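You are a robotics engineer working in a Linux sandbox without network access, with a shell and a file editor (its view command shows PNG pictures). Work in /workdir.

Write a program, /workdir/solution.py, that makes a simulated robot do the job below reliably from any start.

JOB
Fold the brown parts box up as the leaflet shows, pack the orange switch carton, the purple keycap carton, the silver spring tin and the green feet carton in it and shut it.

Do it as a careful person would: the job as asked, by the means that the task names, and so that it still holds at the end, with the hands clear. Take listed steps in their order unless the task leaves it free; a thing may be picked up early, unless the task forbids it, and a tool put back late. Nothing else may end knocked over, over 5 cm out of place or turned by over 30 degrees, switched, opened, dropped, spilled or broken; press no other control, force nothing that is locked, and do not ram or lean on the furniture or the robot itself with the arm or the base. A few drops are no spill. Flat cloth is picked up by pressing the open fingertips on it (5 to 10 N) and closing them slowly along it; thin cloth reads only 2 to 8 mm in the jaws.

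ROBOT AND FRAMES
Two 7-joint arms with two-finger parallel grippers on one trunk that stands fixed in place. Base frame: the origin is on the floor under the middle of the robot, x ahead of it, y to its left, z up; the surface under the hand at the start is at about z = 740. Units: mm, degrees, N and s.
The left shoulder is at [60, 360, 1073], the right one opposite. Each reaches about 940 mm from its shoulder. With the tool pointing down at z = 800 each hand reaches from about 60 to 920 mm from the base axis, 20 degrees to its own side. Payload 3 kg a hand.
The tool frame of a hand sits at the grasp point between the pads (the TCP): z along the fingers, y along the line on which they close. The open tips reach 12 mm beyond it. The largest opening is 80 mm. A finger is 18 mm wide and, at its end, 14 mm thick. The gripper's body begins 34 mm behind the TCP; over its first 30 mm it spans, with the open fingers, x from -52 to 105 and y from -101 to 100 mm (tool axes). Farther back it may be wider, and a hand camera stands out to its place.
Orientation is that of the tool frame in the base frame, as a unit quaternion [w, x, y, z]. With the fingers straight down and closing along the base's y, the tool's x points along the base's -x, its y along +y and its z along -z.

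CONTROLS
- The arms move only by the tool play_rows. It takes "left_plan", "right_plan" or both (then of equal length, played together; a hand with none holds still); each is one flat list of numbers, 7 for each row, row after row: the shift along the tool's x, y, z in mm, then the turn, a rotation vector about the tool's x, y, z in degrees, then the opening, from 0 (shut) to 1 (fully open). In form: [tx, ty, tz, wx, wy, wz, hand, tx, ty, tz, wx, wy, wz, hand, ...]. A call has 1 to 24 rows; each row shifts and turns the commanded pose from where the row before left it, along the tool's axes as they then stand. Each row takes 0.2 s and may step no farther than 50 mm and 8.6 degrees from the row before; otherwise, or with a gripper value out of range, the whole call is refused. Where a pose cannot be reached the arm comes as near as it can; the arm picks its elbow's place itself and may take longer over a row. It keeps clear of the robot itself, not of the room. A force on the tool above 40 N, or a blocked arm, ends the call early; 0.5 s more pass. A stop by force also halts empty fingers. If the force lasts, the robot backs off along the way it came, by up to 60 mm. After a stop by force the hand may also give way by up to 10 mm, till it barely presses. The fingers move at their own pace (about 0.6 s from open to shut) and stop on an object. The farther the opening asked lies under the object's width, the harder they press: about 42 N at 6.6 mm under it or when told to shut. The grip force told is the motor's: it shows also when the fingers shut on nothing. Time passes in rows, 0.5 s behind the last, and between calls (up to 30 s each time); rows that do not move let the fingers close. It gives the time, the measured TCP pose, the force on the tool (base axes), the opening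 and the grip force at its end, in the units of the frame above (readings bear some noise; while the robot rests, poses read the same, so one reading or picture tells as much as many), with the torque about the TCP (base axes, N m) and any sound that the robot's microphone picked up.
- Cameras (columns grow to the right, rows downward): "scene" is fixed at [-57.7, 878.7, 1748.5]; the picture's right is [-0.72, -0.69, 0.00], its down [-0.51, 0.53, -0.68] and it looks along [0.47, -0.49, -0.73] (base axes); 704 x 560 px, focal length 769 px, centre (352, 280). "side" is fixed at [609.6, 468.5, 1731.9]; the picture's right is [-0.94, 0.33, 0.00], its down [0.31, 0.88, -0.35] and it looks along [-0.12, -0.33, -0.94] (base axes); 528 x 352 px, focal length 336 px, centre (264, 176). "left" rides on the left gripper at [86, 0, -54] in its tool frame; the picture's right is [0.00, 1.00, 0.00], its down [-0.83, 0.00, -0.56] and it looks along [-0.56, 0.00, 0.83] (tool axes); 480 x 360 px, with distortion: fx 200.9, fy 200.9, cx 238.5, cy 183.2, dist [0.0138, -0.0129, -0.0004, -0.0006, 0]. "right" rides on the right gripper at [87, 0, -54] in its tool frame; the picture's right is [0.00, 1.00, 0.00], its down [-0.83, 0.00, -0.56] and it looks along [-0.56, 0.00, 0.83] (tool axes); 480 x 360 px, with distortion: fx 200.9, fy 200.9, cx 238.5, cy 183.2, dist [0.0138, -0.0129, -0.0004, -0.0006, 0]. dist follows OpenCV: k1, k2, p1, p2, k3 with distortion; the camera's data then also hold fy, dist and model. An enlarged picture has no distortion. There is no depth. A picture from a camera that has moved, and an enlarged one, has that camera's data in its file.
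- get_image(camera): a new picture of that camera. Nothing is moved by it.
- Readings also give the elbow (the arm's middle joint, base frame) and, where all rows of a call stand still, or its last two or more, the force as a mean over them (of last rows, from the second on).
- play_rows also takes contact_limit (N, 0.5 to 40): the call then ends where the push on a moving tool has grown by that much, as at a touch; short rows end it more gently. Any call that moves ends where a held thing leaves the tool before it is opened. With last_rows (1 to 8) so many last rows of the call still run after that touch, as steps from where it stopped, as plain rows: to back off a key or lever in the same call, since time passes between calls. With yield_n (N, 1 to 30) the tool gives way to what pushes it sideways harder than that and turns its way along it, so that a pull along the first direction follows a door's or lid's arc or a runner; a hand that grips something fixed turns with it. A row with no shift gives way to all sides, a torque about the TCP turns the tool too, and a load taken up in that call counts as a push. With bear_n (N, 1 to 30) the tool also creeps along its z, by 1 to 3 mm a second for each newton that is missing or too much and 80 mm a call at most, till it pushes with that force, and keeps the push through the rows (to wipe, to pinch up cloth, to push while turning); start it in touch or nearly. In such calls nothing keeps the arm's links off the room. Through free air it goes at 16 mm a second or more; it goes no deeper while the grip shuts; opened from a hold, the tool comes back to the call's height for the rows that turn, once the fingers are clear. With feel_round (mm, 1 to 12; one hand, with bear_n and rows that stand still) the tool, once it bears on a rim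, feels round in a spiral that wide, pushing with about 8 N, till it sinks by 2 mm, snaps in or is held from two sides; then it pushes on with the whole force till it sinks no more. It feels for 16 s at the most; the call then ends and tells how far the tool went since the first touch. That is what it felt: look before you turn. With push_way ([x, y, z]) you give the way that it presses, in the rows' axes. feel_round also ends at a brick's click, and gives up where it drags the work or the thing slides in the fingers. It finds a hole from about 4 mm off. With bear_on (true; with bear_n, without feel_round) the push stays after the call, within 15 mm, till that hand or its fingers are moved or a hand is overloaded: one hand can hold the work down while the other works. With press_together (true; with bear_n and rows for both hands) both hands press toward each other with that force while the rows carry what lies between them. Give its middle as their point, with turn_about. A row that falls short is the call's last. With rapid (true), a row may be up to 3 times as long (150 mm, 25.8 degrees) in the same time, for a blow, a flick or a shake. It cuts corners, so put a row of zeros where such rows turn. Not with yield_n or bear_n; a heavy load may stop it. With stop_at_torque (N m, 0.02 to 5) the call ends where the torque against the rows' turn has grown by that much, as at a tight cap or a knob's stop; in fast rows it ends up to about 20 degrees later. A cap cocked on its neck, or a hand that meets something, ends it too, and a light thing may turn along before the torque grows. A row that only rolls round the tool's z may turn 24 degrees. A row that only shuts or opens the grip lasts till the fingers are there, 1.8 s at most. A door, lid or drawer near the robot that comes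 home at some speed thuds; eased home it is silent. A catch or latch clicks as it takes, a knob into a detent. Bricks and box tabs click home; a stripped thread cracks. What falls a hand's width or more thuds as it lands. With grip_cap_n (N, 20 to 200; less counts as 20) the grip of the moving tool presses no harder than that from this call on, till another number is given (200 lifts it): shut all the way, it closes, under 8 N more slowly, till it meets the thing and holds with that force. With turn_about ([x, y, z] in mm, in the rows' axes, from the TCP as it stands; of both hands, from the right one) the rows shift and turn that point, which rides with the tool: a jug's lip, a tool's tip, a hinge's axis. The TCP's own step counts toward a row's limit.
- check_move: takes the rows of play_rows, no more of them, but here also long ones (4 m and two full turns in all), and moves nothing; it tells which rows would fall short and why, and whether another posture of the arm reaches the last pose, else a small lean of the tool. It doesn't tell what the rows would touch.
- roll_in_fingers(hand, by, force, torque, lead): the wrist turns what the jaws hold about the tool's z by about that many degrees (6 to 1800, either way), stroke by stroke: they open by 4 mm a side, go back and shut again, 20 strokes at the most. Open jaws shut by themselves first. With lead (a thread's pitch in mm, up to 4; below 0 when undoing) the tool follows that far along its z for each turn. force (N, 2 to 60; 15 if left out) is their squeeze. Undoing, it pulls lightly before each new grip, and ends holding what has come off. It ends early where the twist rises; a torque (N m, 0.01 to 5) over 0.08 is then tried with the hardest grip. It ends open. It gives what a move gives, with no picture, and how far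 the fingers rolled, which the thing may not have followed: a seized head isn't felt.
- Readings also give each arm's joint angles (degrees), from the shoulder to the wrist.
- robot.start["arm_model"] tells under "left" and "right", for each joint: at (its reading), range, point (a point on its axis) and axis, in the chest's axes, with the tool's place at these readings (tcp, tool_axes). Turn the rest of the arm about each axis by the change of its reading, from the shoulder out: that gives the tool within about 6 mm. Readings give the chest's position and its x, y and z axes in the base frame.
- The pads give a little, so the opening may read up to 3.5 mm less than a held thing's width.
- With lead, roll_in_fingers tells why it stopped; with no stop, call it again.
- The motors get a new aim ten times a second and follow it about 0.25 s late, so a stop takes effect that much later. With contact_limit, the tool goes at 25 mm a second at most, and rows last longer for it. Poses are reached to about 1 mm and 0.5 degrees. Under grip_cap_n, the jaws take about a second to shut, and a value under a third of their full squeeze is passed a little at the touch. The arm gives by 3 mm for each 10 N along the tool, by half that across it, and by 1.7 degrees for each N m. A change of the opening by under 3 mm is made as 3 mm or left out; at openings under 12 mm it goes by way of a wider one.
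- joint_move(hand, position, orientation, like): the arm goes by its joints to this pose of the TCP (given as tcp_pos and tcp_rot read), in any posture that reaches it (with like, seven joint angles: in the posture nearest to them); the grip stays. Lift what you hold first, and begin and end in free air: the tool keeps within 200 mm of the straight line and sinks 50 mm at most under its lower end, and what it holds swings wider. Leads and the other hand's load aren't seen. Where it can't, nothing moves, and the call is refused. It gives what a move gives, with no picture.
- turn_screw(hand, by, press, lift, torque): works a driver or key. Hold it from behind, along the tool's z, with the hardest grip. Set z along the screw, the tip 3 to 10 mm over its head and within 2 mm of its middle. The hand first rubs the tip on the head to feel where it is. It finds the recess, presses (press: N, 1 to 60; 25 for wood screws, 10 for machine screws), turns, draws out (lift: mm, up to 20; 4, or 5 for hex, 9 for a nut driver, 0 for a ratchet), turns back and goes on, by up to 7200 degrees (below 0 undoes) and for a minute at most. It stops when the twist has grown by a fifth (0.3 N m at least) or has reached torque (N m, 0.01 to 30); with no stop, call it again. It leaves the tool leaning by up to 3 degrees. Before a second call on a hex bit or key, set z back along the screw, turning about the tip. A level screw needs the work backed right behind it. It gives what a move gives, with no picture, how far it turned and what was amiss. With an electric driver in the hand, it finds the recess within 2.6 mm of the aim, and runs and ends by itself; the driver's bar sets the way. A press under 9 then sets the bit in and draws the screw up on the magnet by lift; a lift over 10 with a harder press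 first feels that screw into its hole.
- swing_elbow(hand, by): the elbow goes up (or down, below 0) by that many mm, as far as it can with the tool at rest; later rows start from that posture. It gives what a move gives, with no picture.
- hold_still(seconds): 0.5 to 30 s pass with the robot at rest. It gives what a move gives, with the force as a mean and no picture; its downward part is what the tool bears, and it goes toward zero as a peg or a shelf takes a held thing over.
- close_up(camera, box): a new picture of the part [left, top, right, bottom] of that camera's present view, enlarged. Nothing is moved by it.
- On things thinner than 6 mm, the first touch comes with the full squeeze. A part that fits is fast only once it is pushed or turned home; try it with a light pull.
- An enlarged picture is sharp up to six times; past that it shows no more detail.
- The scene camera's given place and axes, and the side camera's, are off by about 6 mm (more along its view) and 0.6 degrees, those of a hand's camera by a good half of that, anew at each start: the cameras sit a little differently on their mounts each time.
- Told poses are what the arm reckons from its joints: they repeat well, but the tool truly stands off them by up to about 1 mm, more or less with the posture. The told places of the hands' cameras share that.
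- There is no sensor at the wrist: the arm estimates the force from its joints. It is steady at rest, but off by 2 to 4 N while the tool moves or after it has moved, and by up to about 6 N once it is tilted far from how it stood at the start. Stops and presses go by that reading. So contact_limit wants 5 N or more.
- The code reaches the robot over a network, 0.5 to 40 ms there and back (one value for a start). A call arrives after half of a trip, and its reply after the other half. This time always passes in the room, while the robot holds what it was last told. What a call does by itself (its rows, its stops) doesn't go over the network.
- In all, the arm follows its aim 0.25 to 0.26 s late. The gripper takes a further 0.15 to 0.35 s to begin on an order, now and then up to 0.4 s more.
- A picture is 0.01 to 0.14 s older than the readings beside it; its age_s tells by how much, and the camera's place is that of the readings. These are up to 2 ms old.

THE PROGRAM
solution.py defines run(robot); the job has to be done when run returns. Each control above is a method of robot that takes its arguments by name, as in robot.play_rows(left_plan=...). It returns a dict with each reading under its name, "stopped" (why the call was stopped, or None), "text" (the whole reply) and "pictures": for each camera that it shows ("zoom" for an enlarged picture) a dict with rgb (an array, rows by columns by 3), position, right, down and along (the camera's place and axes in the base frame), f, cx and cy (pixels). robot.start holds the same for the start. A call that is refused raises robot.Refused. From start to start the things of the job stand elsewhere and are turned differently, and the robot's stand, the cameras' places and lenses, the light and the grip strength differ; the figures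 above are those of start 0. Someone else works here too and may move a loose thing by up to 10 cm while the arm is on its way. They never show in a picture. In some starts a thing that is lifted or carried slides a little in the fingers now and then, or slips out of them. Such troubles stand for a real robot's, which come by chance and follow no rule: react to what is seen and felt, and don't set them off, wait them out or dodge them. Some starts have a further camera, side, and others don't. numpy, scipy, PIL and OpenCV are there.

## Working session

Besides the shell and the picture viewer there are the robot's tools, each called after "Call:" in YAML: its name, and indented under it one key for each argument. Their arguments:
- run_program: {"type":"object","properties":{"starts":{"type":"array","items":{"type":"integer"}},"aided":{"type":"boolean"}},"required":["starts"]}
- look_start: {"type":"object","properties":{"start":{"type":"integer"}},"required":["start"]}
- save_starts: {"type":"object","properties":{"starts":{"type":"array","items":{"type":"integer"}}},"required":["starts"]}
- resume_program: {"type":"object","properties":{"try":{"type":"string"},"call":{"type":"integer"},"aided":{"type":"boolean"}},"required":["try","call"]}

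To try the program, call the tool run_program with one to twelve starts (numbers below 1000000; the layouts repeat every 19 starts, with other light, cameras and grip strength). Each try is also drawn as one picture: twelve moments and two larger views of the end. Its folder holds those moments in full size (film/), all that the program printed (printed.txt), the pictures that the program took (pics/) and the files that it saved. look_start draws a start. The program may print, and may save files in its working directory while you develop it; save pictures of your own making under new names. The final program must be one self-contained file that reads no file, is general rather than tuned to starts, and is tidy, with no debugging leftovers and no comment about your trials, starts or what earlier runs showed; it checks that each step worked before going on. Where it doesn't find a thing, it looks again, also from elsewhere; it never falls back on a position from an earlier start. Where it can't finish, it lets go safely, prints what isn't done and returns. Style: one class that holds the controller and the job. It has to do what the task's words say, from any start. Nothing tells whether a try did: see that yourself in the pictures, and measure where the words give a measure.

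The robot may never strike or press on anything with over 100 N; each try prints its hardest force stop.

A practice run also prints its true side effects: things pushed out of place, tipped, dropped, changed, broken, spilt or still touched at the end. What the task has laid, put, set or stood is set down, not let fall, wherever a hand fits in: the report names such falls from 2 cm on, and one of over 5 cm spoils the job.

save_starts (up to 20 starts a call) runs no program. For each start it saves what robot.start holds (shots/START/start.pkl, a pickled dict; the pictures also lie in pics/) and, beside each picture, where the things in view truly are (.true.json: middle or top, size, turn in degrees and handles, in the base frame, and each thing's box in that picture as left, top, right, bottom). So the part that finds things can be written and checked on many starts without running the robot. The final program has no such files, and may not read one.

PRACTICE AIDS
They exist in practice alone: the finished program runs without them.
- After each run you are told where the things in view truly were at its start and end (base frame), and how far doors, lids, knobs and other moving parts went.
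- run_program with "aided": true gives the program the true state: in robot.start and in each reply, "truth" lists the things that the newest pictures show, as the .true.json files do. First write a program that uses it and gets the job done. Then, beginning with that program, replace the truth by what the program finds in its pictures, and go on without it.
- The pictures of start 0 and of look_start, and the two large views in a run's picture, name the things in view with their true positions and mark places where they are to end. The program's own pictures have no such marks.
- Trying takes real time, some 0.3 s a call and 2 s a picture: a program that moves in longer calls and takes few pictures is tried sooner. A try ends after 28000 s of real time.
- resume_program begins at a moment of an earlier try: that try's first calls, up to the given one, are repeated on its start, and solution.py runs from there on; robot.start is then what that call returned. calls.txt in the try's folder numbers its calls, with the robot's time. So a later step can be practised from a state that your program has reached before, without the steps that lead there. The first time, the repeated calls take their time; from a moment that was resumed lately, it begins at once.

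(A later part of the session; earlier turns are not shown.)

Call:
run_program:
  starts: [3012,3013,3014,3015,3016,3017,3018,3019,3020,3021]

```text
start 3012: the program ran to its end; ended at 899 s after 544 calls; force stops 0; side effects: none; picture: runs/105_start3012/film.png
truly, at the start (base frame, mm): brown parts box middle [512.0, 193.0, 741.0], turned 0.0 degrees; orange switch carton middle [486.0, -265.0, 754.0], turned -167.0 degrees; brown parts box inside top [512.0, 195.0, 743.0], turned 0.0 degrees; purple keycap carton middle [380.0, -207.0, 753.0], turned -174.0 degrees; silver spring tin middle [478.0, -190.0, 753.0], turned -170.0 degrees; green feet carton middle [388.0, -283.0, 753.0], turned -164.0 degrees; brown parts box right back ear middle [633.0, 279.0, 741.0], turned to 0.0 degrees (shut 90.0, open 0.0); brown parts box right side middle [633.0, 194.0, 741.0], turned to 0.0 degrees (shut 90.0, open 0.0); brown parts box back wall middle [512.0, 280.0, 741.0], turned to -0.0 degrees (shut 90.0, open 0.0); brown parts box right lid wing middle [621.0, 364.0, 741.0], turned to 0.0 degrees (shut 90.0, open 0.0); blue order tray middle [435.0, -236.0, 746.0], turned -170.0 degrees; brown parts box right front ear middle [633.0, 106.0, 741.0], turned to -0.0 degrees (shut 90.0, open 0.0); parts box leaflet middle [886.0, 249.0, 873.0], turned -96.0 degrees; brown parts box lid middle [511.0, 361.0, 741.0], turned to -0.0 degrees (shut 90.0, open 0.0); brown parts box front wall middle [512.0, 107.0, 741.0], turned to -0.0 degrees (shut 90.0, open 0.0); brown parts box wall top middle [512.0, 79.0, 741.0], turned to -0.0 degrees (shut 90.0, open 0.0)
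truly, at the end (base frame, mm): brown parts box middle [500.0, 149.0, 741.0], turned -23.0 degrees; orange switch carton middle [511.0, 174.0, 753.0], turned 157.0 degrees; brown parts box inside top [501.0, 151.0, 743.0], turned -23.0 degrees; purple keycap carton middle [492.0, 129.0, 752.0], turned 157.0 degrees; silver spring tin middle [559.0, 124.0, 752.0], turned -169.0 degrees; green feet carton middle [442.0, 175.0, 752.0], turned 67.0 degrees; brown parts box wall top middle [477.0, 96.0, 791.0], turned to 87.1 degrees (shut 90.0, open 0.0); brown parts box right front ear middle [539.0, 69.0, 766.0], turned to 89.6 degrees (shut 90.0, open 0.0); brown parts box front wall middle [476.0, 92.0, 766.0], turned to 89.4 degrees (shut 90.0, open 0.0); brown parts box inner wall middle [479.0, 99.0, 767.0], turned to 92.0 degrees (shut 90.0, open 0.0); brown parts box lid flap middle [480.0, 103.0, 765.0], turned to 84.5 degrees (shut 90.0, open 0.0); brown parts box lid middle [503.0, 156.0, 788.0], turned to 95.2 degrees (shut 90.0, open 0.0); brown parts box right lid wing middle [587.0, 118.0, 770.0], turned to 90.3 degrees (shut 90.0, open 0.0); brown parts box right side middle [589.0, 112.0, 766.0], turned to 89.7 degrees (shut 90.0, open 0.0); brown parts box left front ear middle [415.0, 122.0, 766.0], turned to 89.6 degrees (shut 90.0, open 0.0); brown parts box left back ear middle [459.0, 230.0, 766.0], turned to 89.6 degrees (shut 90.0, open 0.0)
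truly, parts that move: brown parts box right back ear turns from 90 (shut) to 0 (open) degrees: 0 at the start, -7.9 to 145.5 on the way, 89.6 at the end; brown parts box right side turns from 90 (shut) to 0 (open) degrees: 0 at the start, 0 to 138.4 on the way, 89.7 at the end; brown parts box back wall turns from 90 (shut) to 0 (open) degrees: -0 at the start, -1.1 to 90.5 on the way, 87.6 at the end; brown parts box right lid wing turns from 90 (shut) to 0 (open) degrees: 0 at the start, 0 to 154.3 on the way, 90.3 at the end; brown parts box right front ear turns from 90 (shut) to 0 (open) degrees: -0 at the start, -7.9 to 144.5 on the way, 89.6 at the end; brown parts box lid turns from 90 (shut) to 0 (open) degrees: -0 at the start, -0.8 to 95.2 on the way, 95.2 at the end; brown parts box front wall turns from 90 (shut) to 0 (open) degrees: -0 at the start, -0 to 91.2 on the way, 89.4 at the end; brown parts box wall top turns from 90 (shut) to 0 (open) degrees: -0 at the start, -0 to 93.6 on the way, 87.1 at the end
The box is folded, packed and shut.

start 3013: the program ran to its end; ended at 887 s after 542 calls; force stops 0; side effects: none; picture: runs/105_start3013/film.png
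truly, at the start (base frame, mm): brown parts box middle [491.0, 319.0, 741.0], turned 23.0 degrees; orange switch carton middle [462.0, -117.0, 754.0], turned 15.0 degrees; brown parts box inside top [490.0, 320.0, 743.0], turned 23.0 degrees; purple keycap carton middle [570.0, -172.0, 753.0], turned 8.0 degrees; silver spring tin middle [473.0, -193.0, 753.0], turned 12.0 degrees; green feet carton middle [559.0, -96.0, 753.0], turned 18.0 degrees; blue order tray middle [514.0, -145.0, 746.0], turned 12.0 degrees; brown parts box front wall middle [524.0, 239.0, 741.0], turned to -0.0 degrees (shut 90.0, open 0.0); brown parts box wall top middle [535.0, 213.0, 741.0], turned to -0.0 degrees (shut 90.0, open 0.0); brown parts box left front ear middle [413.0, 191.0, 741.0], turned to -0.0 degrees (shut 90.0, open 0.0); brown parts box inner wall middle [546.0, 188.0, 741.0], turned to -0.0 degrees (shut 90.0, open 0.0); brown parts box left side middle [379.0, 271.0, 741.0], turned to 0.0 degrees (shut 90.0, open 0.0); brown parts box right front ear middle [636.0, 285.0, 741.0], turned to -0.0 degrees (shut 90.0, open 0.0); brown parts box back wall middle [457.0, 398.0, 741.0], turned to -0.0 degrees (shut 90.0, open 0.0); brown parts box left back ear middle [346.0, 351.0, 741.0], turned to 0.0 degrees (shut 90.0, open 0.0); brown parts box right side middle [602.0, 366.0, 741.0], turned to 0.0 degrees (shut 90.0, open 0.0)
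truly, at the end (base frame, mm): brown parts box middle [500.0, 147.0, 741.0], turned -23.0 degrees; orange switch carton middle [512.0, 172.0, 753.0], turned -24.0 degrees; purple keycap carton middle [491.0, 130.0, 752.0], turned -24.0 degrees; silver spring tin middle [557.0, 121.0, 752.0], turned 13.0 degrees; green feet carton middle [441.0, 173.0, 752.0], turned -114.0 degrees; brown parts box wall top middle [476.0, 93.0, 791.0], turned to 88.3 degrees (shut 90.0, open 0.0); brown parts box right front ear middle [538.0, 67.0, 766.0], turned to 89.6 degrees (shut 90.0, open 0.0); brown parts box front wall middle [475.0, 90.0, 766.0], turned to 89.4 degrees (shut 90.0, open 0.0); brown parts box inner wall middle [478.0, 97.0, 767.0], turned to 90.8 degrees (shut 90.0, open 0.0); brown parts box lid flap middle [480.0, 101.0, 766.0], turned to 85.6 degrees (shut 90.0, open 0.0); brown parts box lid middle [502.0, 153.0, 788.0], turned to 94.1 degrees (shut 90.0, open 0.0); brown parts box right lid wing middle [586.0, 115.0, 770.0], turned to 90.7 degrees (shut 90.0, open 0.0); brown parts box right side middle [588.0, 109.0, 766.0], turned to 89.6 degrees (shut 90.0, open 0.0); brown parts box left back ear middle [459.0, 228.0, 766.0], turned to 89.5 degrees (shut 90.0, open 0.0); blue order tray middle [514.0, -145.0, 746.0], turned 12.0 degrees; brown parts box back wall middle [524.0, 204.0, 766.0], turned to 88.0 degrees (shut 90.0, open 0.0)
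truly, parts that move: brown parts box front wall turns from 90 (shut) to 0 (open) degrees: -0 at the start, -0 to 91.1 on the way, 89.4 at the end; brown parts box wall top turns from 90 (shut) to 0 (open) degrees: -0 at the start, -0 to 92.7 on the way, 88.3 at the end; brown parts box left front ear turns from 90 (shut) to 0 (open) degrees: -0 at the start, -9.5 to 145.1 on the way, 89.6 at the end; brown parts box inner wall turns from 90 (shut) to 0 (open) degrees: -0 at the start, -0 to 108.3 on the way, 90.8 at the end; brown parts box left side turns from 90 (shut) to 0 (open) degrees: 0 at the start, 0 to 139.1 on the way, 89.6 at the end; brown parts box right front ear turns from 90 (shut) to 0 (open) degrees: -0 at the start, -7.6 to 144.4 on the way, 89.6 at the end; brown parts box back wall turns from 90 (shut) to 0 (open) degrees: -0 at the start, -1.1 to 90.5 on the way, 88 at the end; brown parts box left back ear turns from 90 (shut) to 0 (open) degrees: 0 at the start, -9.5 to 144.4 on the way, 89.5 at the end
The box is folded, packed and shut.

start 3014: the program ran to its end; ended at 908 s after 547 calls; force stops 0; side effects: none; picture: runs/105_start3014/film.png
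truly, at the start (base frame, mm): brown parts box middle [597.0, 182.0, 741.0], turned -14.0 degrees; orange switch carton middle [589.0, -192.0, 754.0], turned -155.0 degrees; brown parts box inside top [597.0, 184.0, 743.0], turned -14.0 degrees; purple keycap carton middle [472.0, -156.0, 753.0], turned -162.0 degrees; silver spring tin middle [565.0, -119.0, 753.0], turned -158.0 degrees; green feet carton middle [496.0, -229.0, 753.0], turned -152.0 degrees; brown parts box back wall middle [617.0, 266.0, 741.0], turned to -0.0 degrees (shut 90.0, open 0.0); brown parts box lid middle [637.0, 344.0, 741.0], turned to -0.0 degrees (shut 90.0, open 0.0); brown parts box left lid wing middle [531.0, 373.0, 741.0], turned to 0.0 degrees (shut 90.0, open 0.0); brown parts box left back ear middle [500.0, 294.0, 741.0], turned to 0.0 degrees (shut 90.0, open 0.0); brown parts box lid flap middle [655.0, 419.0, 741.0], turned to 0.0 degrees (shut 90.0, open 0.0); brown parts box right lid wing middle [744.0, 321.0, 741.0], turned to 0.0 degrees (shut 90.0, open 0.0); brown parts box right back ear middle [735.0, 236.0, 741.0], turned to 0.0 degrees (shut 90.0, open 0.0); brown parts box left side middle [479.0, 211.0, 741.0], turned to 0.0 degrees (shut 90.0, open 0.0); blue order tray middle [533.0, -173.0, 746.0], turned -158.0 degrees; brown parts box right side middle [714.0, 153.0, 741.0], turned to 0.0 degrees (shut 90.0, open 0.0)
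truly, at the end (base frame, mm): brown parts box middle [499.0, 150.0, 741.0], turned -24.0 degrees; orange switch carton middle [510.0, 174.0, 753.0], turned 156.0 degrees; brown parts box inside top [499.0, 152.0, 743.0], turned -24.0 degrees; purple keycap carton middle [491.0, 132.0, 752.0], turned 156.0 degrees; silver spring tin middle [555.0, 123.0, 752.0], turned -157.0 degrees; green feet carton middle [440.0, 177.0, 752.0], turned 66.0 degrees; brown parts box wall top middle [475.0, 97.0, 791.0], turned to 89.4 degrees (shut 90.0, open 0.0); brown parts box right front ear middle [536.0, 69.0, 766.0], turned to 89.6 degrees (shut 90.0, open 0.0); brown parts box front wall middle [473.0, 94.0, 766.0], turned to 89.4 degrees (shut 90.0, open 0.0); brown parts box inner wall middle [476.0, 100.0, 766.0], turned to 89.8 degrees (shut 90.0, open 0.0); brown parts box lid flap middle [478.0, 104.0, 765.0], turned to 84.6 degrees (shut 90.0, open 0.0); brown parts box lid middle [502.0, 157.0, 788.0], turned to 95.1 degrees (shut 90.0, open 0.0); brown parts box right lid wing middle [585.0, 117.0, 770.0], turned to 89.3 degrees (shut 90.0, open 0.0); brown parts box right side middle [587.0, 110.0, 766.0], turned to 89.7 degrees (shut 90.0, open 0.0); brown parts box left back ear middle [460.0, 232.0, 766.0], turned to 89.4 degrees (shut 90.0, open 0.0); brown parts box left front ear middle [413.0, 124.0, 766.0], turned to 89.6 degrees (shut 90.0, open 0.0)
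truly, parts that move: brown parts box back wall turns from 90 (shut) to 0 (open) degrees: -0 at the start, -1.1 to 90.5 on the way, 87.6 at the end; brown parts box lid turns from 90 (shut) to 0 (open) degrees: -0 at the start, -0.5 to 95.1 on the way, 95.1 at the end; brown parts box left lid wing turns from 90 (shut) to 0 (open) degrees: 0 at the start, 0 to 155.7 on the way, 91.3 at the end; brown parts box left back ear turns from 90 (shut) to 0 (open) degrees: 0 at the start, -7.7 to 145.1 on the way, 89.4 at the end; brown parts box lid flap turns from 90 (shut) to 0 (open) degrees: 0 at the start, -0.6 to 116.7 on the way, 84.6 at the end; brown parts box right lid wing turns from 90 (shut) to 0 (open) degrees: 0 at the start, 0 to 152.6 on the way, 89.3 at the end; brown parts box right back ear turns from 90 (shut) to 0 (open) degrees: 0 at the start, -8.9 to 144.9 on the way, 89.4 at the end; brown parts box left side turns from 90 (shut) to 0 (open) degrees: 0 at the start, 0 to 138.3 on the way, 89.7 at the end
The box is folded, packed and shut.

start 3015: the program ran to its end; ended at 878 s after 544 calls; force stops 0; side effects: none; picture: runs/105_start3015/film.png
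truly, at the start (base frame, mm): brown parts box middle [464.0, 283.0, 741.0], turned -43.0 degrees; orange switch carton middle [452.0, -113.0, 754.0], turned -62.0 degrees; brown parts box inside top [465.0, 284.0, 743.0], turned -43.0 degrees; purple keycap carton middle [422.0, -231.0, 753.0], turned -69.0 degrees; silver spring tin middle [381.0, -140.0, 753.0], turned -65.0 degrees; green feet carton middle [494.0, -204.0, 753.0], turned -59.0 degrees; blue order tray middle [436.0, -170.0, 746.0], turned -65.0 degrees; brown parts box right side middle [553.0, 201.0, 741.0], turned to 0.0 degrees (shut 90.0, open 0.0); brown parts box right back ear middle [611.0, 264.0, 741.0], turned to 0.0 degrees (shut 90.0, open 0.0); brown parts box right front ear middle [494.0, 137.0, 741.0], turned to -0.0 degrees (shut 90.0, open 0.0); brown parts box front wall middle [406.0, 220.0, 741.0], turned to -0.0 degrees (shut 90.0, open 0.0); brown parts box back wall middle [523.0, 346.0, 741.0], turned to -0.0 degrees (shut 90.0, open 0.0); brown parts box wall top middle [387.0, 199.0, 741.0], turned to -0.0 degrees (shut 90.0, open 0.0); brown parts box right lid wing middle [660.0, 333.0, 741.0], turned to 0.0 degrees (shut 90.0, open 0.0); brown parts box inner wall middle [368.0, 179.0, 741.0], turned to -0.0 degrees (shut 90.0, open 0.0); brown parts box lid middle [578.0, 406.0, 741.0], turned to -0.0 degrees (shut 90.0, open 0.0)
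truly, at the end (base frame, mm): brown parts box middle [503.0, 148.0, 741.0], turned -24.0 degrees; orange switch carton middle [514.0, 173.0, 753.0], turned 156.0 degrees; brown parts box inside top [504.0, 150.0, 743.0], turned -24.0 degrees; purple keycap carton middle [494.0, 129.0, 752.0], turned -24.0 degrees; silver spring tin middle [560.0, 121.0, 752.0], turned -64.0 degrees; green feet carton middle [444.0, 176.0, 752.0], turned -115.0 degrees; brown parts box wall top middle [479.0, 95.0, 791.0], turned to 86.6 degrees (shut 90.0, open 0.0); brown parts box right front ear middle [541.0, 68.0, 766.0], turned to 89.6 degrees (shut 90.0, open 0.0); brown parts box front wall middle [478.0, 92.0, 766.0], turned to 89.4 degrees (shut 90.0, open 0.0); brown parts box inner wall middle [481.0, 98.0, 767.0], turned to 92.5 degrees (shut 90.0, open 0.0); brown parts box lid flap middle [483.0, 102.0, 765.0], turned to 84.4 degrees (shut 90.0, open 0.0); brown parts box lid middle [506.0, 155.0, 788.0], turned to 95.2 degrees (shut 90.0, open 0.0); brown parts box right lid wing middle [589.0, 116.0, 770.0], turned to 90.3 degrees (shut 90.0, open 0.0); brown parts box right side middle [591.0, 110.0, 766.0], turned to 89.7 degrees (shut 90.0, open 0.0); brown parts box left front ear middle [418.0, 122.0, 766.0], turned to 89.6 degrees (shut 90.0, open 0.0); brown parts box left back ear middle [463.0, 230.0, 766.0], turned to 89.6 degrees (shut 90.0, open 0.0)
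truly, parts that move: brown parts box right side turns from 90 (shut) to 0 (open) degrees: 0 at the start, 0 to 138 on the way, 89.7 at the end; brown parts box right back ear turns from 90 (shut) to 0 (open) degrees: 0 at the start, -7 to 145 on the way, 90 at the end; brown parts box right front ear turns from 90 (shut) to 0 (open) degrees: -0 at the start, -7.1 to 145 on the way, 89.6 at the end; brown parts box front wall turns from 90 (shut) to 0 (open) degrees: -0 at the start, -0 to 91.2 on the way, 89.4 at the end; brown parts box back wall turns from 90 (shut) to 0 (open) degrees: -0 at the start, -1.1 to 90.5 on the way, 87.6 at the end; brown parts box wall top turns from 90 (shut) to 0 (open) degrees: -0 at the start, -0 to 92.3 on the way, 86.6 at the end; brown parts box right lid wing turns from 90 (shut) to 0 (open) degrees: 0 at the start, 0 to 154.4 on the way, 90.3 at the end; brown parts box inner wall turns from 90 (shut) to 0 (open) degrees: -0 at the start, -0 to 109 on the way, 92.5 at the end
The box is folded, packed and shut.

start 3016: the program ran to its end; ended at 887 s after 543 calls; force stops 0; side effects: none; picture: runs/105_start3016/film.png
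truly, at the start (base frame, mm): brown parts box middle [526.0, 215.0, 741.0], turned -62.0 degrees; orange switch carton middle [463.0, -165.0, 754.0], turned 113.0 degrees; brown parts box inside top [528.0, 215.0, 743.0], turned -62.0 degrees; purple keycap carton middle [502.0, -50.0, 753.0], turned 106.0 degrees; silver spring tin middle [536.0, -144.0, 753.0], turned 110.0 degrees; green feet carton middle [429.0, -71.0, 753.0], turned 116.0 degrees; blue order tray middle [483.0, -110.0, 746.0], turned 110.0 degrees; brown parts box left lid wing middle [625.0, 392.0, 741.0], turned to 0.0 degrees (shut 90.0, open 0.0); brown parts box left back ear middle [545.0, 362.0, 741.0], turned to 0.0 degrees (shut 90.0, open 0.0); brown parts box right front ear middle [506.0, 67.0, 741.0], turned to -0.0 degrees (shut 90.0, open 0.0); brown parts box lid middle [674.0, 293.0, 741.0], turned to -0.0 degrees (shut 90.0, open 0.0); brown parts box back wall middle [603.0, 255.0, 741.0], turned to -0.0 degrees (shut 90.0, open 0.0); brown parts box left side middle [469.0, 321.0, 741.0], turned to 0.0 degrees (shut 90.0, open 0.0); brown parts box lid flap middle [742.0, 329.0, 741.0], turned to 0.0 degrees (shut 90.0, open 0.0); brown parts box right side middle [583.0, 108.0, 741.0], turned to 0.0 degrees (shut 90.0, open 0.0); brown parts box right lid wing middle [728.0, 198.0, 741.0], turned to 0.0 degrees (shut 90.0, open 0.0)
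truly, at the end (base frame, mm): brown parts box middle [500.0, 151.0, 741.0], turned -24.0 degrees; orange switch carton middle [510.0, 176.0, 753.0], turned -24.0 degrees; brown parts box inside top [501.0, 153.0, 743.0], turned -24.0 degrees; purple keycap carton middle [491.0, 131.0, 752.0], turned 156.0 degrees; silver spring tin middle [557.0, 123.0, 752.0], turned 111.0 degrees; green feet carton middle [442.0, 177.0, 752.0], turned 66.0 degrees; brown parts box wall top middle [477.0, 98.0, 791.0], turned to 86.0 degrees (shut 90.0, open 0.0); brown parts box right front ear middle [538.0, 70.0, 766.0], turned to 89.6 degrees (shut 90.0, open 0.0); brown parts box front wall middle [475.0, 95.0, 766.0], turned to 89.4 degrees (shut 90.0, open 0.0); brown parts box inner wall middle [478.0, 101.0, 767.0], turned to 93.2 degrees (shut 90.0, open 0.0); brown parts box lid flap middle [480.0, 105.0, 765.0], turned to 84.5 degrees (shut 90.0, open 0.0); brown parts box lid middle [503.0, 157.0, 788.0], turned to 95.2 degrees (shut 90.0, open 0.0); brown parts box right lid wing middle [587.0, 118.0, 770.0], turned to 90.1 degrees (shut 90.0, open 0.0); brown parts box right side middle [589.0, 112.0, 766.0], turned to 89.8 degrees (shut 90.0, open 0.0); brown parts box left front ear middle [415.0, 125.0, 766.0], turned to 89.6 degrees (shut 90.0, open 0.0); blue order tray middle [483.0, -110.0, 746.0], turned 110.0 degrees
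truly, parts that move: brown parts box left lid wing turns from 90 (shut) to 0 (open) degrees: 0 at the start, 0 to 154.9 on the way, 91.1 at the end; brown parts box left back ear turns from 90 (shut) to 0 (open) degrees: 0 at the start, -10.3 to 145.1 on the way, 89.6 at the end; brown parts box right front ear turns from 90 (shut) to 0 (open) degrees: -0 at the start, -6.2 to 145 on the way, 89.6 at the end; brown parts box lid turns from 90 (shut) to 0 (open) degrees: -0 at the start, -0.4 to 95.2 on the way, 95.2 at the end; brown parts box back wall turns from 90 (shut) to 0 (open) degrees: -0 at the start, -1.1 to 90.5 on the way, 87.6 at the end; brown parts box left side turns from 90 (shut) to 0 (open) degrees: 0 at the start, 0 to 139.5 on the way, 89.8 at the end; brown parts box lid flap turns from 90 (shut) to 0 (open) degrees: 0 at the start, -0.1 to 120.8 on the way, 84.5 at the end; brown parts box right side turns from 90 (shut) to 0 (open) degrees: 0 at the start, 0 to 137.6 on the way, 89.8 at the end
The box is folded, packed and shut.

start 3017: the program ran to its end; ended at 978 s after 615 calls; force stops 0; side effects: none; picture: runs/105_start3017/film.png
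truly, at the start (base frame, mm): brown parts box middle [456.0, 42.0, 741.0], turned -15.0 degrees; orange switch carton middle [457.0, -306.0, 754.0], turned 79.0 degrees; brown parts box inside top [457.0, 44.0, 743.0], turned -15.0 degrees; purple keycap carton middle [553.0, -231.0, 753.0], turned 72.0 degrees; silver spring tin middle [529.0, -328.0, 753.0], turned 76.0 degrees; green feet carton middle [480.0, -208.0, 753.0], turned 82.0 degrees; blue order tray middle [504.0, -271.0, 746.0], turned 76.0 degrees; brown parts box left side middle [339.0, 74.0, 741.0], turned to 0.0 degrees (shut 90.0, open 0.0); brown parts box front wall middle [433.0, -41.0, 741.0], turned to -0.0 degrees (shut 90.0, open 0.0); teal t-shirt middle [479.0, -636.0, 786.0], its own corners (two of the hem, then the upper outer ends) [[578.0, -679.0, 742.0], [545.0, -660.0, 741.0], [576.0, -596.0, 770.0], [575.0, -610.0, 744.0]], the middle of its top edge [420.0, -615.0, 819.0], 12% lying open; brown parts box left front ear middle [316.0, -10.0, 741.0], turned to -0.0 degrees (shut 90.0, open 0.0); brown parts box wall top middle [426.0, -68.0, 741.0], turned to -0.0 degrees (shut 90.0, open 0.0); brown parts box back wall middle [479.0, 125.0, 741.0], turned to -0.0 degrees (shut 90.0, open 0.0); brown parts box inner wall middle [419.0, -94.0, 741.0], turned to -0.0 degrees (shut 90.0, open 0.0); brown parts box left back ear middle [362.0, 157.0, 741.0], turned to 0.0 degrees (shut 90.0, open 0.0); brown parts box right side middle [573.0, 10.0, 741.0], turned to 0.0 degrees (shut 90.0, open 0.0)
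truly, at the end (base frame, mm): brown parts box middle [519.0, 140.0, 741.0], turned -25.0 degrees; orange switch carton middle [529.0, 164.0, 753.0], turned -25.0 degrees; brown parts box inside top [520.0, 142.0, 743.0], turned -25.0 degrees; purple keycap carton middle [508.0, 122.0, 752.0], turned -25.0 degrees; silver spring tin middle [575.0, 112.0, 752.0], turned 77.0 degrees; green feet carton middle [460.0, 169.0, 752.0], turned -115.0 degrees; brown parts box wall top middle [495.0, 87.0, 791.0], turned to 87.4 degrees (shut 90.0, open 0.0); brown parts box right front ear middle [556.0, 59.0, 766.0], turned to 89.6 degrees (shut 90.0, open 0.0); brown parts box front wall middle [493.0, 84.0, 766.0], turned to 89.4 degrees (shut 90.0, open 0.0); brown parts box inner wall middle [496.0, 90.0, 767.0], turned to 91.8 degrees (shut 90.0, open 0.0); brown parts box lid flap middle [498.0, 95.0, 765.0], turned to 84.7 degrees (shut 90.0, open 0.0); brown parts box lid middle [522.0, 146.0, 788.0], turned to 95.0 degrees (shut 90.0, open 0.0); brown parts box right lid wing middle [605.0, 106.0, 770.0], turned to 89.6 degrees (shut 90.0, open 0.0); brown parts box right side middle [607.0, 99.0, 766.0], turned to 89.7 degrees (shut 90.0, open 0.0); brown parts box left front ear middle [434.0, 115.0, 766.0], turned to 89.6 degrees (shut 90.0, open 0.0); brown parts box left back ear middle [481.0, 222.0, 766.0], turned to 89.4 degrees (shut 90.0, open 0.0)
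truly, parts that move: brown parts box left side turns from 90 (shut) to 0 (open) degrees: 0 at the start, 0 to 140.2 on the way, 89.7 at the end; brown parts box front wall turns from 90 (shut) to 0 (open) degrees: -0 at the start, -0 to 91.2 on the way, 89.4 at the end; brown parts box left front ear turns from 90 (shut) to 0 (open) degrees: -0 at the start, -11.7 to 144.2 on the way, 89.6 at the end; brown parts box wall top turns from 90 (shut) to 0 (open) degrees: -0 at the start, -0 to 93.6 on the way, 87.4 at the end; brown parts box back wall turns from 90 (shut) to 0 (open) degrees: -0 at the start, -1.1 to 90.5 on the way, 87.6 at the end; brown parts box inner wall turns from 90 (shut) to 0 (open) degrees: -0 at the start, -0 to 107.6 on the way, 91.8 at the end; brown parts box left back ear turns from 90 (shut) to 0 (open) degrees: 0 at the start, -11.6 to 145.5 on the way, 89.4 at the end; brown parts box right side turns from 90 (shut) to 0 (open) degrees: 0 at the start, 0 to 138.2 on the way, 89.7 at the end
pack the orange switch carton: the orange switch carton has moved
pack the orange switch carton: the fingers cannot get round the orange switch carton
pack the orange switch carton: the orange switch carton first had to be laid out flat
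The box is folded, packed and shut.

start 3018: the program ran to its end; ended at 451 s after 254 calls; force stops 0; side effects: none; picture: runs/105_start3018/film.png
truly, at the start (base frame, mm): brown parts box middle [435.0, 203.0, 741.0], turned -80.0 degrees; orange switch carton middle [447.0, -159.0, 754.0], turned 101.0 degrees; brown parts box inside top [436.0, 204.0, 743.0], turned -80.0 degrees; purple keycap carton middle [508.0, -54.0, 753.0], turned 94.0 degrees; silver spring tin middle [522.0, -153.0, 753.0], turned 98.0 degrees; green feet carton middle [432.0, -60.0, 753.0], turned 104.0 degrees; brown parts box left lid wing middle [584.0, 340.0, 741.0], turned to 0.0 degrees (shut 90.0, open 0.0); brown parts box left back ear middle [499.0, 337.0, 741.0], turned to 0.0 degrees (shut 90.0, open 0.0); brown parts box lid middle [600.0, 231.0, 741.0], turned to -0.0 degrees (shut 90.0, open 0.0); brown parts box back wall middle [520.0, 218.0, 741.0], turned to -0.0 degrees (shut 90.0, open 0.0); brown parts box lid flap middle [675.0, 244.0, 741.0], turned to 0.0 degrees (shut 90.0, open 0.0); brown parts box left side middle [415.0, 323.0, 741.0], turned to 0.0 degrees (shut 90.0, open 0.0); brown parts box right lid wing middle [621.0, 123.0, 741.0], turned to 0.0 degrees (shut 90.0, open 0.0); brown parts box right back ear middle [539.0, 98.0, 741.0], turned to 0.0 degrees (shut 90.0, open 0.0); brown parts box left front ear middle [328.0, 308.0, 741.0], turned to -0.0 degrees (shut 90.0, open 0.0); brown parts box front wall middle [350.0, 189.0, 741.0], turned to -0.0 degrees (shut 90.0, open 0.0)
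truly, at the end (base frame, mm): brown parts box middle [488.0, 203.0, 742.0], turned -89.0 degrees; orange switch carton middle [447.0, -159.0, 754.0], turned 101.0 degrees; brown parts box inside top [490.0, 203.0, 743.0], turned -89.0 degrees; purple keycap carton middle [508.0, -54.0, 753.0], turned 94.0 degrees; silver spring tin middle [522.0, -153.0, 753.0], turned 98.0 degrees; green feet carton middle [432.0, -60.0, 753.0], turned 104.0 degrees; brown parts box right side middle [490.0, 103.0, 766.0], turned to 81.8 degrees (shut 90.0, open 0.0); brown parts box left side middle [487.0, 306.0, 766.0], turned to 76.8 degrees (shut 90.0, open 0.0); brown parts box left back ear middle [548.0, 280.0, 772.0], turned to 84.6 degrees (shut 90.0, open 0.0); brown parts box right back ear middle [550.0, 132.0, 770.0], turned to 85.1 degrees (shut 90.0, open 0.0); brown parts box left front ear middle [426.0, 276.0, 772.0], turned to 84.3 degrees (shut 90.0, open 0.0); brown parts box right front ear middle [429.0, 131.0, 770.0], turned to 84.5 degrees (shut 90.0, open 0.0); blue order tray middle [478.0, -109.0, 746.0], turned 98.0 degrees; brown parts box left lid wing middle [657.0, 316.0, 742.0], turned to 0.8 degrees (shut 90.0, open 0.0); brown parts box right lid wing middle [660.0, 96.0, 742.0], turned to 0.4 degrees (shut 90.0, open 0.0); brown parts box back wall middle [575.0, 205.0, 742.0], turned to -0.1 degrees (shut 90.0, open 0.0)
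truly, parts that move: brown parts box left lid wing turns from 90 (shut) to 0 (open) degrees: 0 at the start, 0 to 0.8 on the way, 0.8 at the end; brown parts box left back ear turns from 90 (shut) to 0 (open) degrees: 0 at the start, -12.7 to 145 on the way, 84.6 at the end; brown parts box lid turns from 90 (shut) to 0 (open) degrees: -0 at the start, -0 to 0.1 on the way, 0.1 at the end; brown parts box back wall turns from 90 (shut) to 0 (open) degrees: -0 at the start, -1 to 3.2 on the way, -0.1 at the end; brown parts box lid flap turns from 90 (shut) to 0 (open) degrees: 0 at the start, 0 to 0 on the way, 0 at the end; brown parts box left side turns from 90 (shut) to 0 (open) degrees: 0 at the start, 0 to 140.7 on the way, 76.8 at the end; brown parts box right lid wing turns from 90 (shut) to 0 (open) degrees: 0 at the start, 0 to 0.4 on the way, 0.4 at the end; brown parts box right back ear turns from 90 (shut) to 0 (open) degrees: 0 at the start, -7.2 to 145.3 on the way, 85.1 at the end
Stopped: could not start the front wall. Not done: fold the box, pack the orange switch carton, pack the purple keycap carton, pack the silver spring tin, pack the green feet carton, shut the lid.

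start 3019: the program ran to its end; ended at 876 s after 543 calls; force stops 0; side effects: none; picture: runs/105_start3019/film.png
truly, at the start (base frame, mm): brown parts box middle [484.0, 248.0, 741.0], turned 44.0 degrees; orange switch carton middle [415.0, -222.0, 754.0], turned 107.0 degrees; brown parts box inside top [483.0, 249.0, 743.0], turned 44.0 degrees; purple keycap carton middle [466.0, -111.0, 753.0], turned 100.0 degrees; silver spring tin middle [490.0, -208.0, 753.0], turned 104.0 degrees; green feet carton middle [391.0, -125.0, 753.0], turned 110.0 degrees; brown parts box right side middle [572.0, 332.0, 741.0], turned to 0.0 degrees (shut 90.0, open 0.0); brown parts box right front ear middle [632.0, 269.0, 741.0], turned to -0.0 degrees (shut 90.0, open 0.0); brown parts box right back ear middle [512.0, 394.0, 741.0], turned to 0.0 degrees (shut 90.0, open 0.0); brown parts box front wall middle [544.0, 186.0, 741.0], turned to -0.0 degrees (shut 90.0, open 0.0); brown parts box wall top middle [563.0, 166.0, 741.0], turned to -0.0 degrees (shut 90.0, open 0.0); brown parts box back wall middle [425.0, 310.0, 741.0], turned to -0.0 degrees (shut 90.0, open 0.0); brown parts box inner wall middle [582.0, 146.0, 741.0], turned to -0.0 degrees (shut 90.0, open 0.0); brown parts box right lid wing middle [446.0, 447.0, 741.0], turned to 0.0 degrees (shut 90.0, open 0.0); brown parts box lid middle [369.0, 369.0, 741.0], turned to -0.0 degrees (shut 90.0, open 0.0); brown parts box left side middle [397.0, 164.0, 741.0], turned to 0.0 degrees (shut 90.0, open 0.0)
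truly, at the end (base frame, mm): brown parts box middle [499.0, 145.0, 741.0], turned -24.0 degrees; orange switch carton middle [509.0, 171.0, 753.0], turned -24.0 degrees; brown parts box inside top [500.0, 147.0, 743.0], turned -24.0 degrees; purple keycap carton middle [490.0, 127.0, 752.0], turned 156.0 degrees; silver spring tin middle [556.0, 120.0, 752.0], turned 107.0 degrees; green feet carton middle [441.0, 173.0, 752.0], turned 66.0 degrees; brown parts box wall top middle [475.0, 92.0, 791.0], turned to 87.4 degrees (shut 90.0, open 0.0); brown parts box right front ear middle [537.0, 65.0, 766.0], turned to 89.6 degrees (shut 90.0, open 0.0); brown parts box front wall middle [474.0, 89.0, 766.0], turned to 89.4 degrees (shut 90.0, open 0.0); brown parts box inner wall middle [477.0, 95.0, 767.0], turned to 91.8 degrees (shut 90.0, open 0.0); brown parts box lid flap middle [479.0, 100.0, 765.0], turned to 84.4 degrees (shut 90.0, open 0.0); brown parts box lid middle [502.0, 152.0, 788.0], turned to 95.3 degrees (shut 90.0, open 0.0); brown parts box right lid wing middle [585.0, 113.0, 770.0], turned to 90.1 degrees (shut 90.0, open 0.0); brown parts box right side middle [587.0, 106.0, 766.0], turned to 89.8 degrees (shut 90.0, open 0.0); brown parts box left front ear middle [414.0, 119.0, 766.0], turned to 89.6 degrees (shut 90.0, open 0.0); brown parts box left back ear middle [459.0, 227.0, 766.0], turned to 89.5 degrees (shut 90.0, open 0.0)
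truly, parts that move: brown parts box right side turns from 90 (shut) to 0 (open) degrees: 0 at the start, 0 to 139.1 on the way, 89.8 at the end; brown parts box right front ear turns from 90 (shut) to 0 (open) degrees: -0 at the start, -9.4 to 144.5 on the way, 89.6 at the end; brown parts box right back ear turns from 90 (shut) to 0 (open) degrees: 0 at the start, -9.4 to 145.5 on the way, 89.5 at the end; brown parts box front wall turns from 90 (shut) to 0 (open) degrees: -0 at the start, -0 to 91.1 on the way, 89.4 at the end; brown parts box wall top turns from 90 (shut) to 0 (open) degrees: -0 at the start, -0 to 92.2 on the way, 87.4 at the end; brown parts box back wall turns from 90 (shut) to 0 (open) degrees: -0 at the start, -2.3 to 90.5 on the way, 87.6 at the end; brown parts box inner wall turns from 90 (shut) to 0 (open) degrees: -0 at the start, -0 to 109.1 on the way, 91.8 at the end; brown parts box right lid wing turns from 90 (shut) to 0 (open) degrees: 0 at the start, 0 to 153.6 on the way, 90.1 at the end
The box is folded, packed and shut.

start 3020: the program ran to its end; ended at 923 s after 565 calls; force stops 0; side effects: none; picture: runs/105_start3020/film.png
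truly, at the start (base frame, mm): brown parts box middle [544.0, 266.0, 741.0], turned 169.0 degrees; orange switch carton middle [445.0, -135.0, 754.0], turned -63.0 degrees; brown parts box inside top [543.0, 265.0, 743.0], turned 169.0 degrees; purple keycap carton middle [414.0, -253.0, 753.0], turned -70.0 degrees; silver spring tin middle [374.0, -161.0, 753.0], turned -66.0 degrees; green feet carton middle [485.0, -227.0, 753.0], turned -60.0 degrees; blue order tray middle [428.0, -192.0, 746.0], turned -66.0 degrees; brown parts box front wall middle [561.0, 351.0, 741.0], turned to -0.0 degrees (shut 90.0, open 0.0); brown parts box wall top middle [566.0, 378.0, 741.0], turned to -0.0 degrees (shut 90.0, open 0.0); brown parts box left side middle [662.0, 243.0, 741.0], turned to 0.0 degrees (shut 90.0, open 0.0); brown parts box inner wall middle [572.0, 405.0, 741.0], turned to -0.0 degrees (shut 90.0, open 0.0); brown parts box left front ear middle [680.0, 328.0, 741.0], turned to -0.0 degrees (shut 90.0, open 0.0); brown parts box back wall middle [527.0, 182.0, 741.0], turned to -0.0 degrees (shut 90.0, open 0.0); brown parts box right side middle [425.0, 290.0, 741.0], turned to 0.0 degrees (shut 90.0, open 0.0); brown parts box right front ear middle [442.0, 376.0, 741.0], turned to -0.0 degrees (shut 90.0, open 0.0); brown parts box left back ear middle [645.0, 159.0, 741.0], turned to 0.0 degrees (shut 90.0, open 0.0)
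truly, at the end (base frame, mm): brown parts box middle [503.0, 146.0, 741.0], turned -24.0 degrees; orange switch carton middle [513.0, 173.0, 753.0], turned 155.0 degrees; brown parts box inside top [503.0, 148.0, 743.0], turned -24.0 degrees; purple keycap carton middle [494.0, 129.0, 752.0], turned -25.0 degrees; silver spring tin middle [561.0, 120.0, 752.0], turned -65.0 degrees; green feet carton middle [445.0, 176.0, 752.0], turned -115.0 degrees; brown parts box wall top middle [478.0, 93.0, 791.0], turned to 88.6 degrees (shut 90.0, open 0.0); brown parts box right front ear middle [540.0, 65.0, 766.0], turned to 89.6 degrees (shut 90.0, open 0.0); brown parts box front wall middle [477.0, 90.0, 766.0], turned to 89.4 degrees (shut 90.0, open 0.0); brown parts box inner wall middle [480.0, 96.0, 767.0], turned to 90.5 degrees (shut 90.0, open 0.0); brown parts box lid flap middle [482.0, 100.0, 764.0], turned to 84.3 degrees (shut 90.0, open 0.0); brown parts box lid middle [506.0, 153.0, 788.0], turned to 95.4 degrees (shut 90.0, open 0.0); brown parts box right lid wing middle [588.0, 113.0, 769.0], turned to 90.6 degrees (shut 90.0, open 0.0); brown parts box right side middle [591.0, 106.0, 766.0], turned to 89.8 degrees (shut 90.0, open 0.0); brown parts box left front ear middle [417.0, 121.0, 766.0], turned to 89.6 degrees (shut 90.0, open 0.0); brown parts box left back ear middle [464.0, 228.0, 766.0], turned to 89.4 degrees (shut 90.0, open 0.0)
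truly, parts that move: brown parts box front wall turns from 90 (shut) to 0 (open) degrees: -0 at the start, -0 to 91.1 on the way, 89.4 at the end; brown parts box wall top turns from 90 (shut) to 0 (open) degrees: -0 at the start, -0 to 92.9 on the way, 88.6 at the end; brown parts box left side turns from 90 (shut) to 0 (open) degrees: 0 at the start, 0 to 140 on the way, 89.8 at the end; brown parts box inner wall turns from 90 (shut) to 0 (open) degrees: -0 at the start, -0 to 110.1 on the way, 90.5 at the end; brown parts box left front ear turns from 90 (shut) to 0 (open) degrees: -0 at the start, -11.4 to 144.1 on the way, 89.6 at the end; brown parts box back wall turns from 90 (shut) to 0 (open) degrees: -0 at the start, -1.1 to 90.5 on the way, 87.6 at the end; brown parts box right side turns from 90 (shut) to 0 (open) degrees: 0 at the start, 0 to 137.9 on the way, 89.8 at the end; brown parts box right front ear turns from 90 (shut) to 0 (open) degrees: -0 at the start, -7 to 145 on the way, 89.6 at the end
pack the silver spring tin: the silver spring tin has moved
The box is folded, packed and shut.

start 3021: the program ran to its end; ended at 908 s after 546 calls; force stops 0; side effects: none; picture: runs/105_start3021/film.png
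truly, at the start (base frame, mm): brown parts box middle [546.0, 276.0, 741.0], turned -4.0 degrees; orange switch carton middle [519.0, -183.0, 754.0], turned 157.0 degrees; brown parts box inside top [546.0, 278.0, 743.0], turned -4.0 degrees; purple keycap carton middle [467.0, -73.0, 753.0], turned 150.0 degrees; silver spring tin middle [557.0, -116.0, 753.0], turned 154.0 degrees; green feet carton middle [429.0, -139.0, 753.0], turned 160.0 degrees; brown parts box back wall middle [552.0, 362.0, 741.0], turned to -0.0 degrees (shut 90.0, open 0.0); brown parts box right side middle [667.0, 268.0, 741.0], turned to 0.0 degrees (shut 90.0, open 0.0); brown parts box front wall middle [540.0, 190.0, 741.0], turned to -0.0 degrees (shut 90.0, open 0.0); brown parts box right back ear middle [673.0, 353.0, 741.0], turned to 0.0 degrees (shut 90.0, open 0.0); blue order tray middle [495.0, -129.0, 746.0], turned 154.0 degrees; brown parts box wall top middle [538.0, 163.0, 741.0], turned to -0.0 degrees (shut 90.0, open 0.0); brown parts box right front ear middle [660.0, 180.0, 741.0], turned to -0.0 degrees (shut 90.0, open 0.0); brown parts box left side middle [425.0, 285.0, 741.0], turned to 0.0 degrees (shut 90.0, open 0.0); brown parts box inner wall middle [536.0, 135.0, 741.0], turned to -0.0 degrees (shut 90.0, open 0.0); brown parts box lid middle [558.0, 443.0, 741.0], turned to -0.0 degrees (shut 90.0, open 0.0)
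truly, at the end (base frame, mm): brown parts box middle [502.0, 145.0, 741.0], turned -24.0 degrees; orange switch carton middle [512.0, 170.0, 753.0], turned -23.0 degrees; purple keycap carton middle [492.0, 127.0, 752.0], turned 157.0 degrees; silver spring tin middle [559.0, 120.0, 752.0], turned 156.0 degrees; green feet carton middle [443.0, 172.0, 752.0], turned 66.0 degrees; brown parts box wall top middle [478.0, 91.0, 791.0], turned to 87.5 degrees (shut 90.0, open 0.0); brown parts box front wall middle [477.0, 88.0, 766.0], turned to 89.4 degrees (shut 90.0, open 0.0); brown parts box lid flap middle [482.0, 99.0, 768.0], turned to 86.2 degrees (shut 90.0, open 0.0); brown parts box inner wall middle [480.0, 95.0, 767.0], turned to 91.7 degrees (shut 90.0, open 0.0); brown parts box lid middle [505.0, 151.0, 790.0], turned to 93.5 degrees (shut 90.0, open 0.0); brown parts box right lid wing middle [588.0, 113.0, 772.0], turned to 91.0 degrees (shut 90.0, open 0.0); brown parts box right side middle [590.0, 106.0, 766.0], turned to 89.6 degrees (shut 90.0, open 0.0); brown parts box left front ear middle [417.0, 118.0, 766.0], turned to 89.6 degrees (shut 90.0, open 0.0); blue order tray middle [495.0, -129.0, 746.0], turned 154.0 degrees; brown parts box left back ear middle [462.0, 226.0, 766.0], turned to 89.4 degrees (shut 90.0, open 0.0); brown parts box back wall middle [527.0, 202.0, 766.0], turned to 87.5 degrees (shut 90.0, open 0.0)
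truly, parts that move: brown parts box back wall turns from 90 (shut) to 0 (open) degrees: -0 at the start, -1.1 to 90.5 on the way, 87.5 at the end; brown parts box right side turns from 90 (shut) to 0 (open) degrees: 0 at the start, 0 to 138.9 on the way, 89.6 at the end; brown parts box front wall turns from 90 (shut) to 0 (open) degrees: -0 at the start, -0 to 91.1 on the way, 89.4 at the end; brown parts box right back ear turns from 90 (shut) to 0 (open) degrees: 0 at the start, -9.1 to 145.4 on the way, 90 at the end; brown parts box wall top turns from 90 (shut) to 0 (open) degrees: -0 at the start, -0 to 94 on the way, 87.5 at the end; brown parts box right front ear turns from 90 (shut) to 0 (open) degrees: -0 at the start, -9.1 to 144.6 on the way, 89.6 at the end; brown parts box left side turns from 90 (shut) to 0 (open) degrees: 0 at the start, 0 to 138.8 on the way, 89.6 at the end; brown parts box inner wall turns from 90 (shut) to 0 (open) degrees: -0 at the start, -0 to 109.7 on the way, 91.7 at the end
The box is folded, packed and shut.
```

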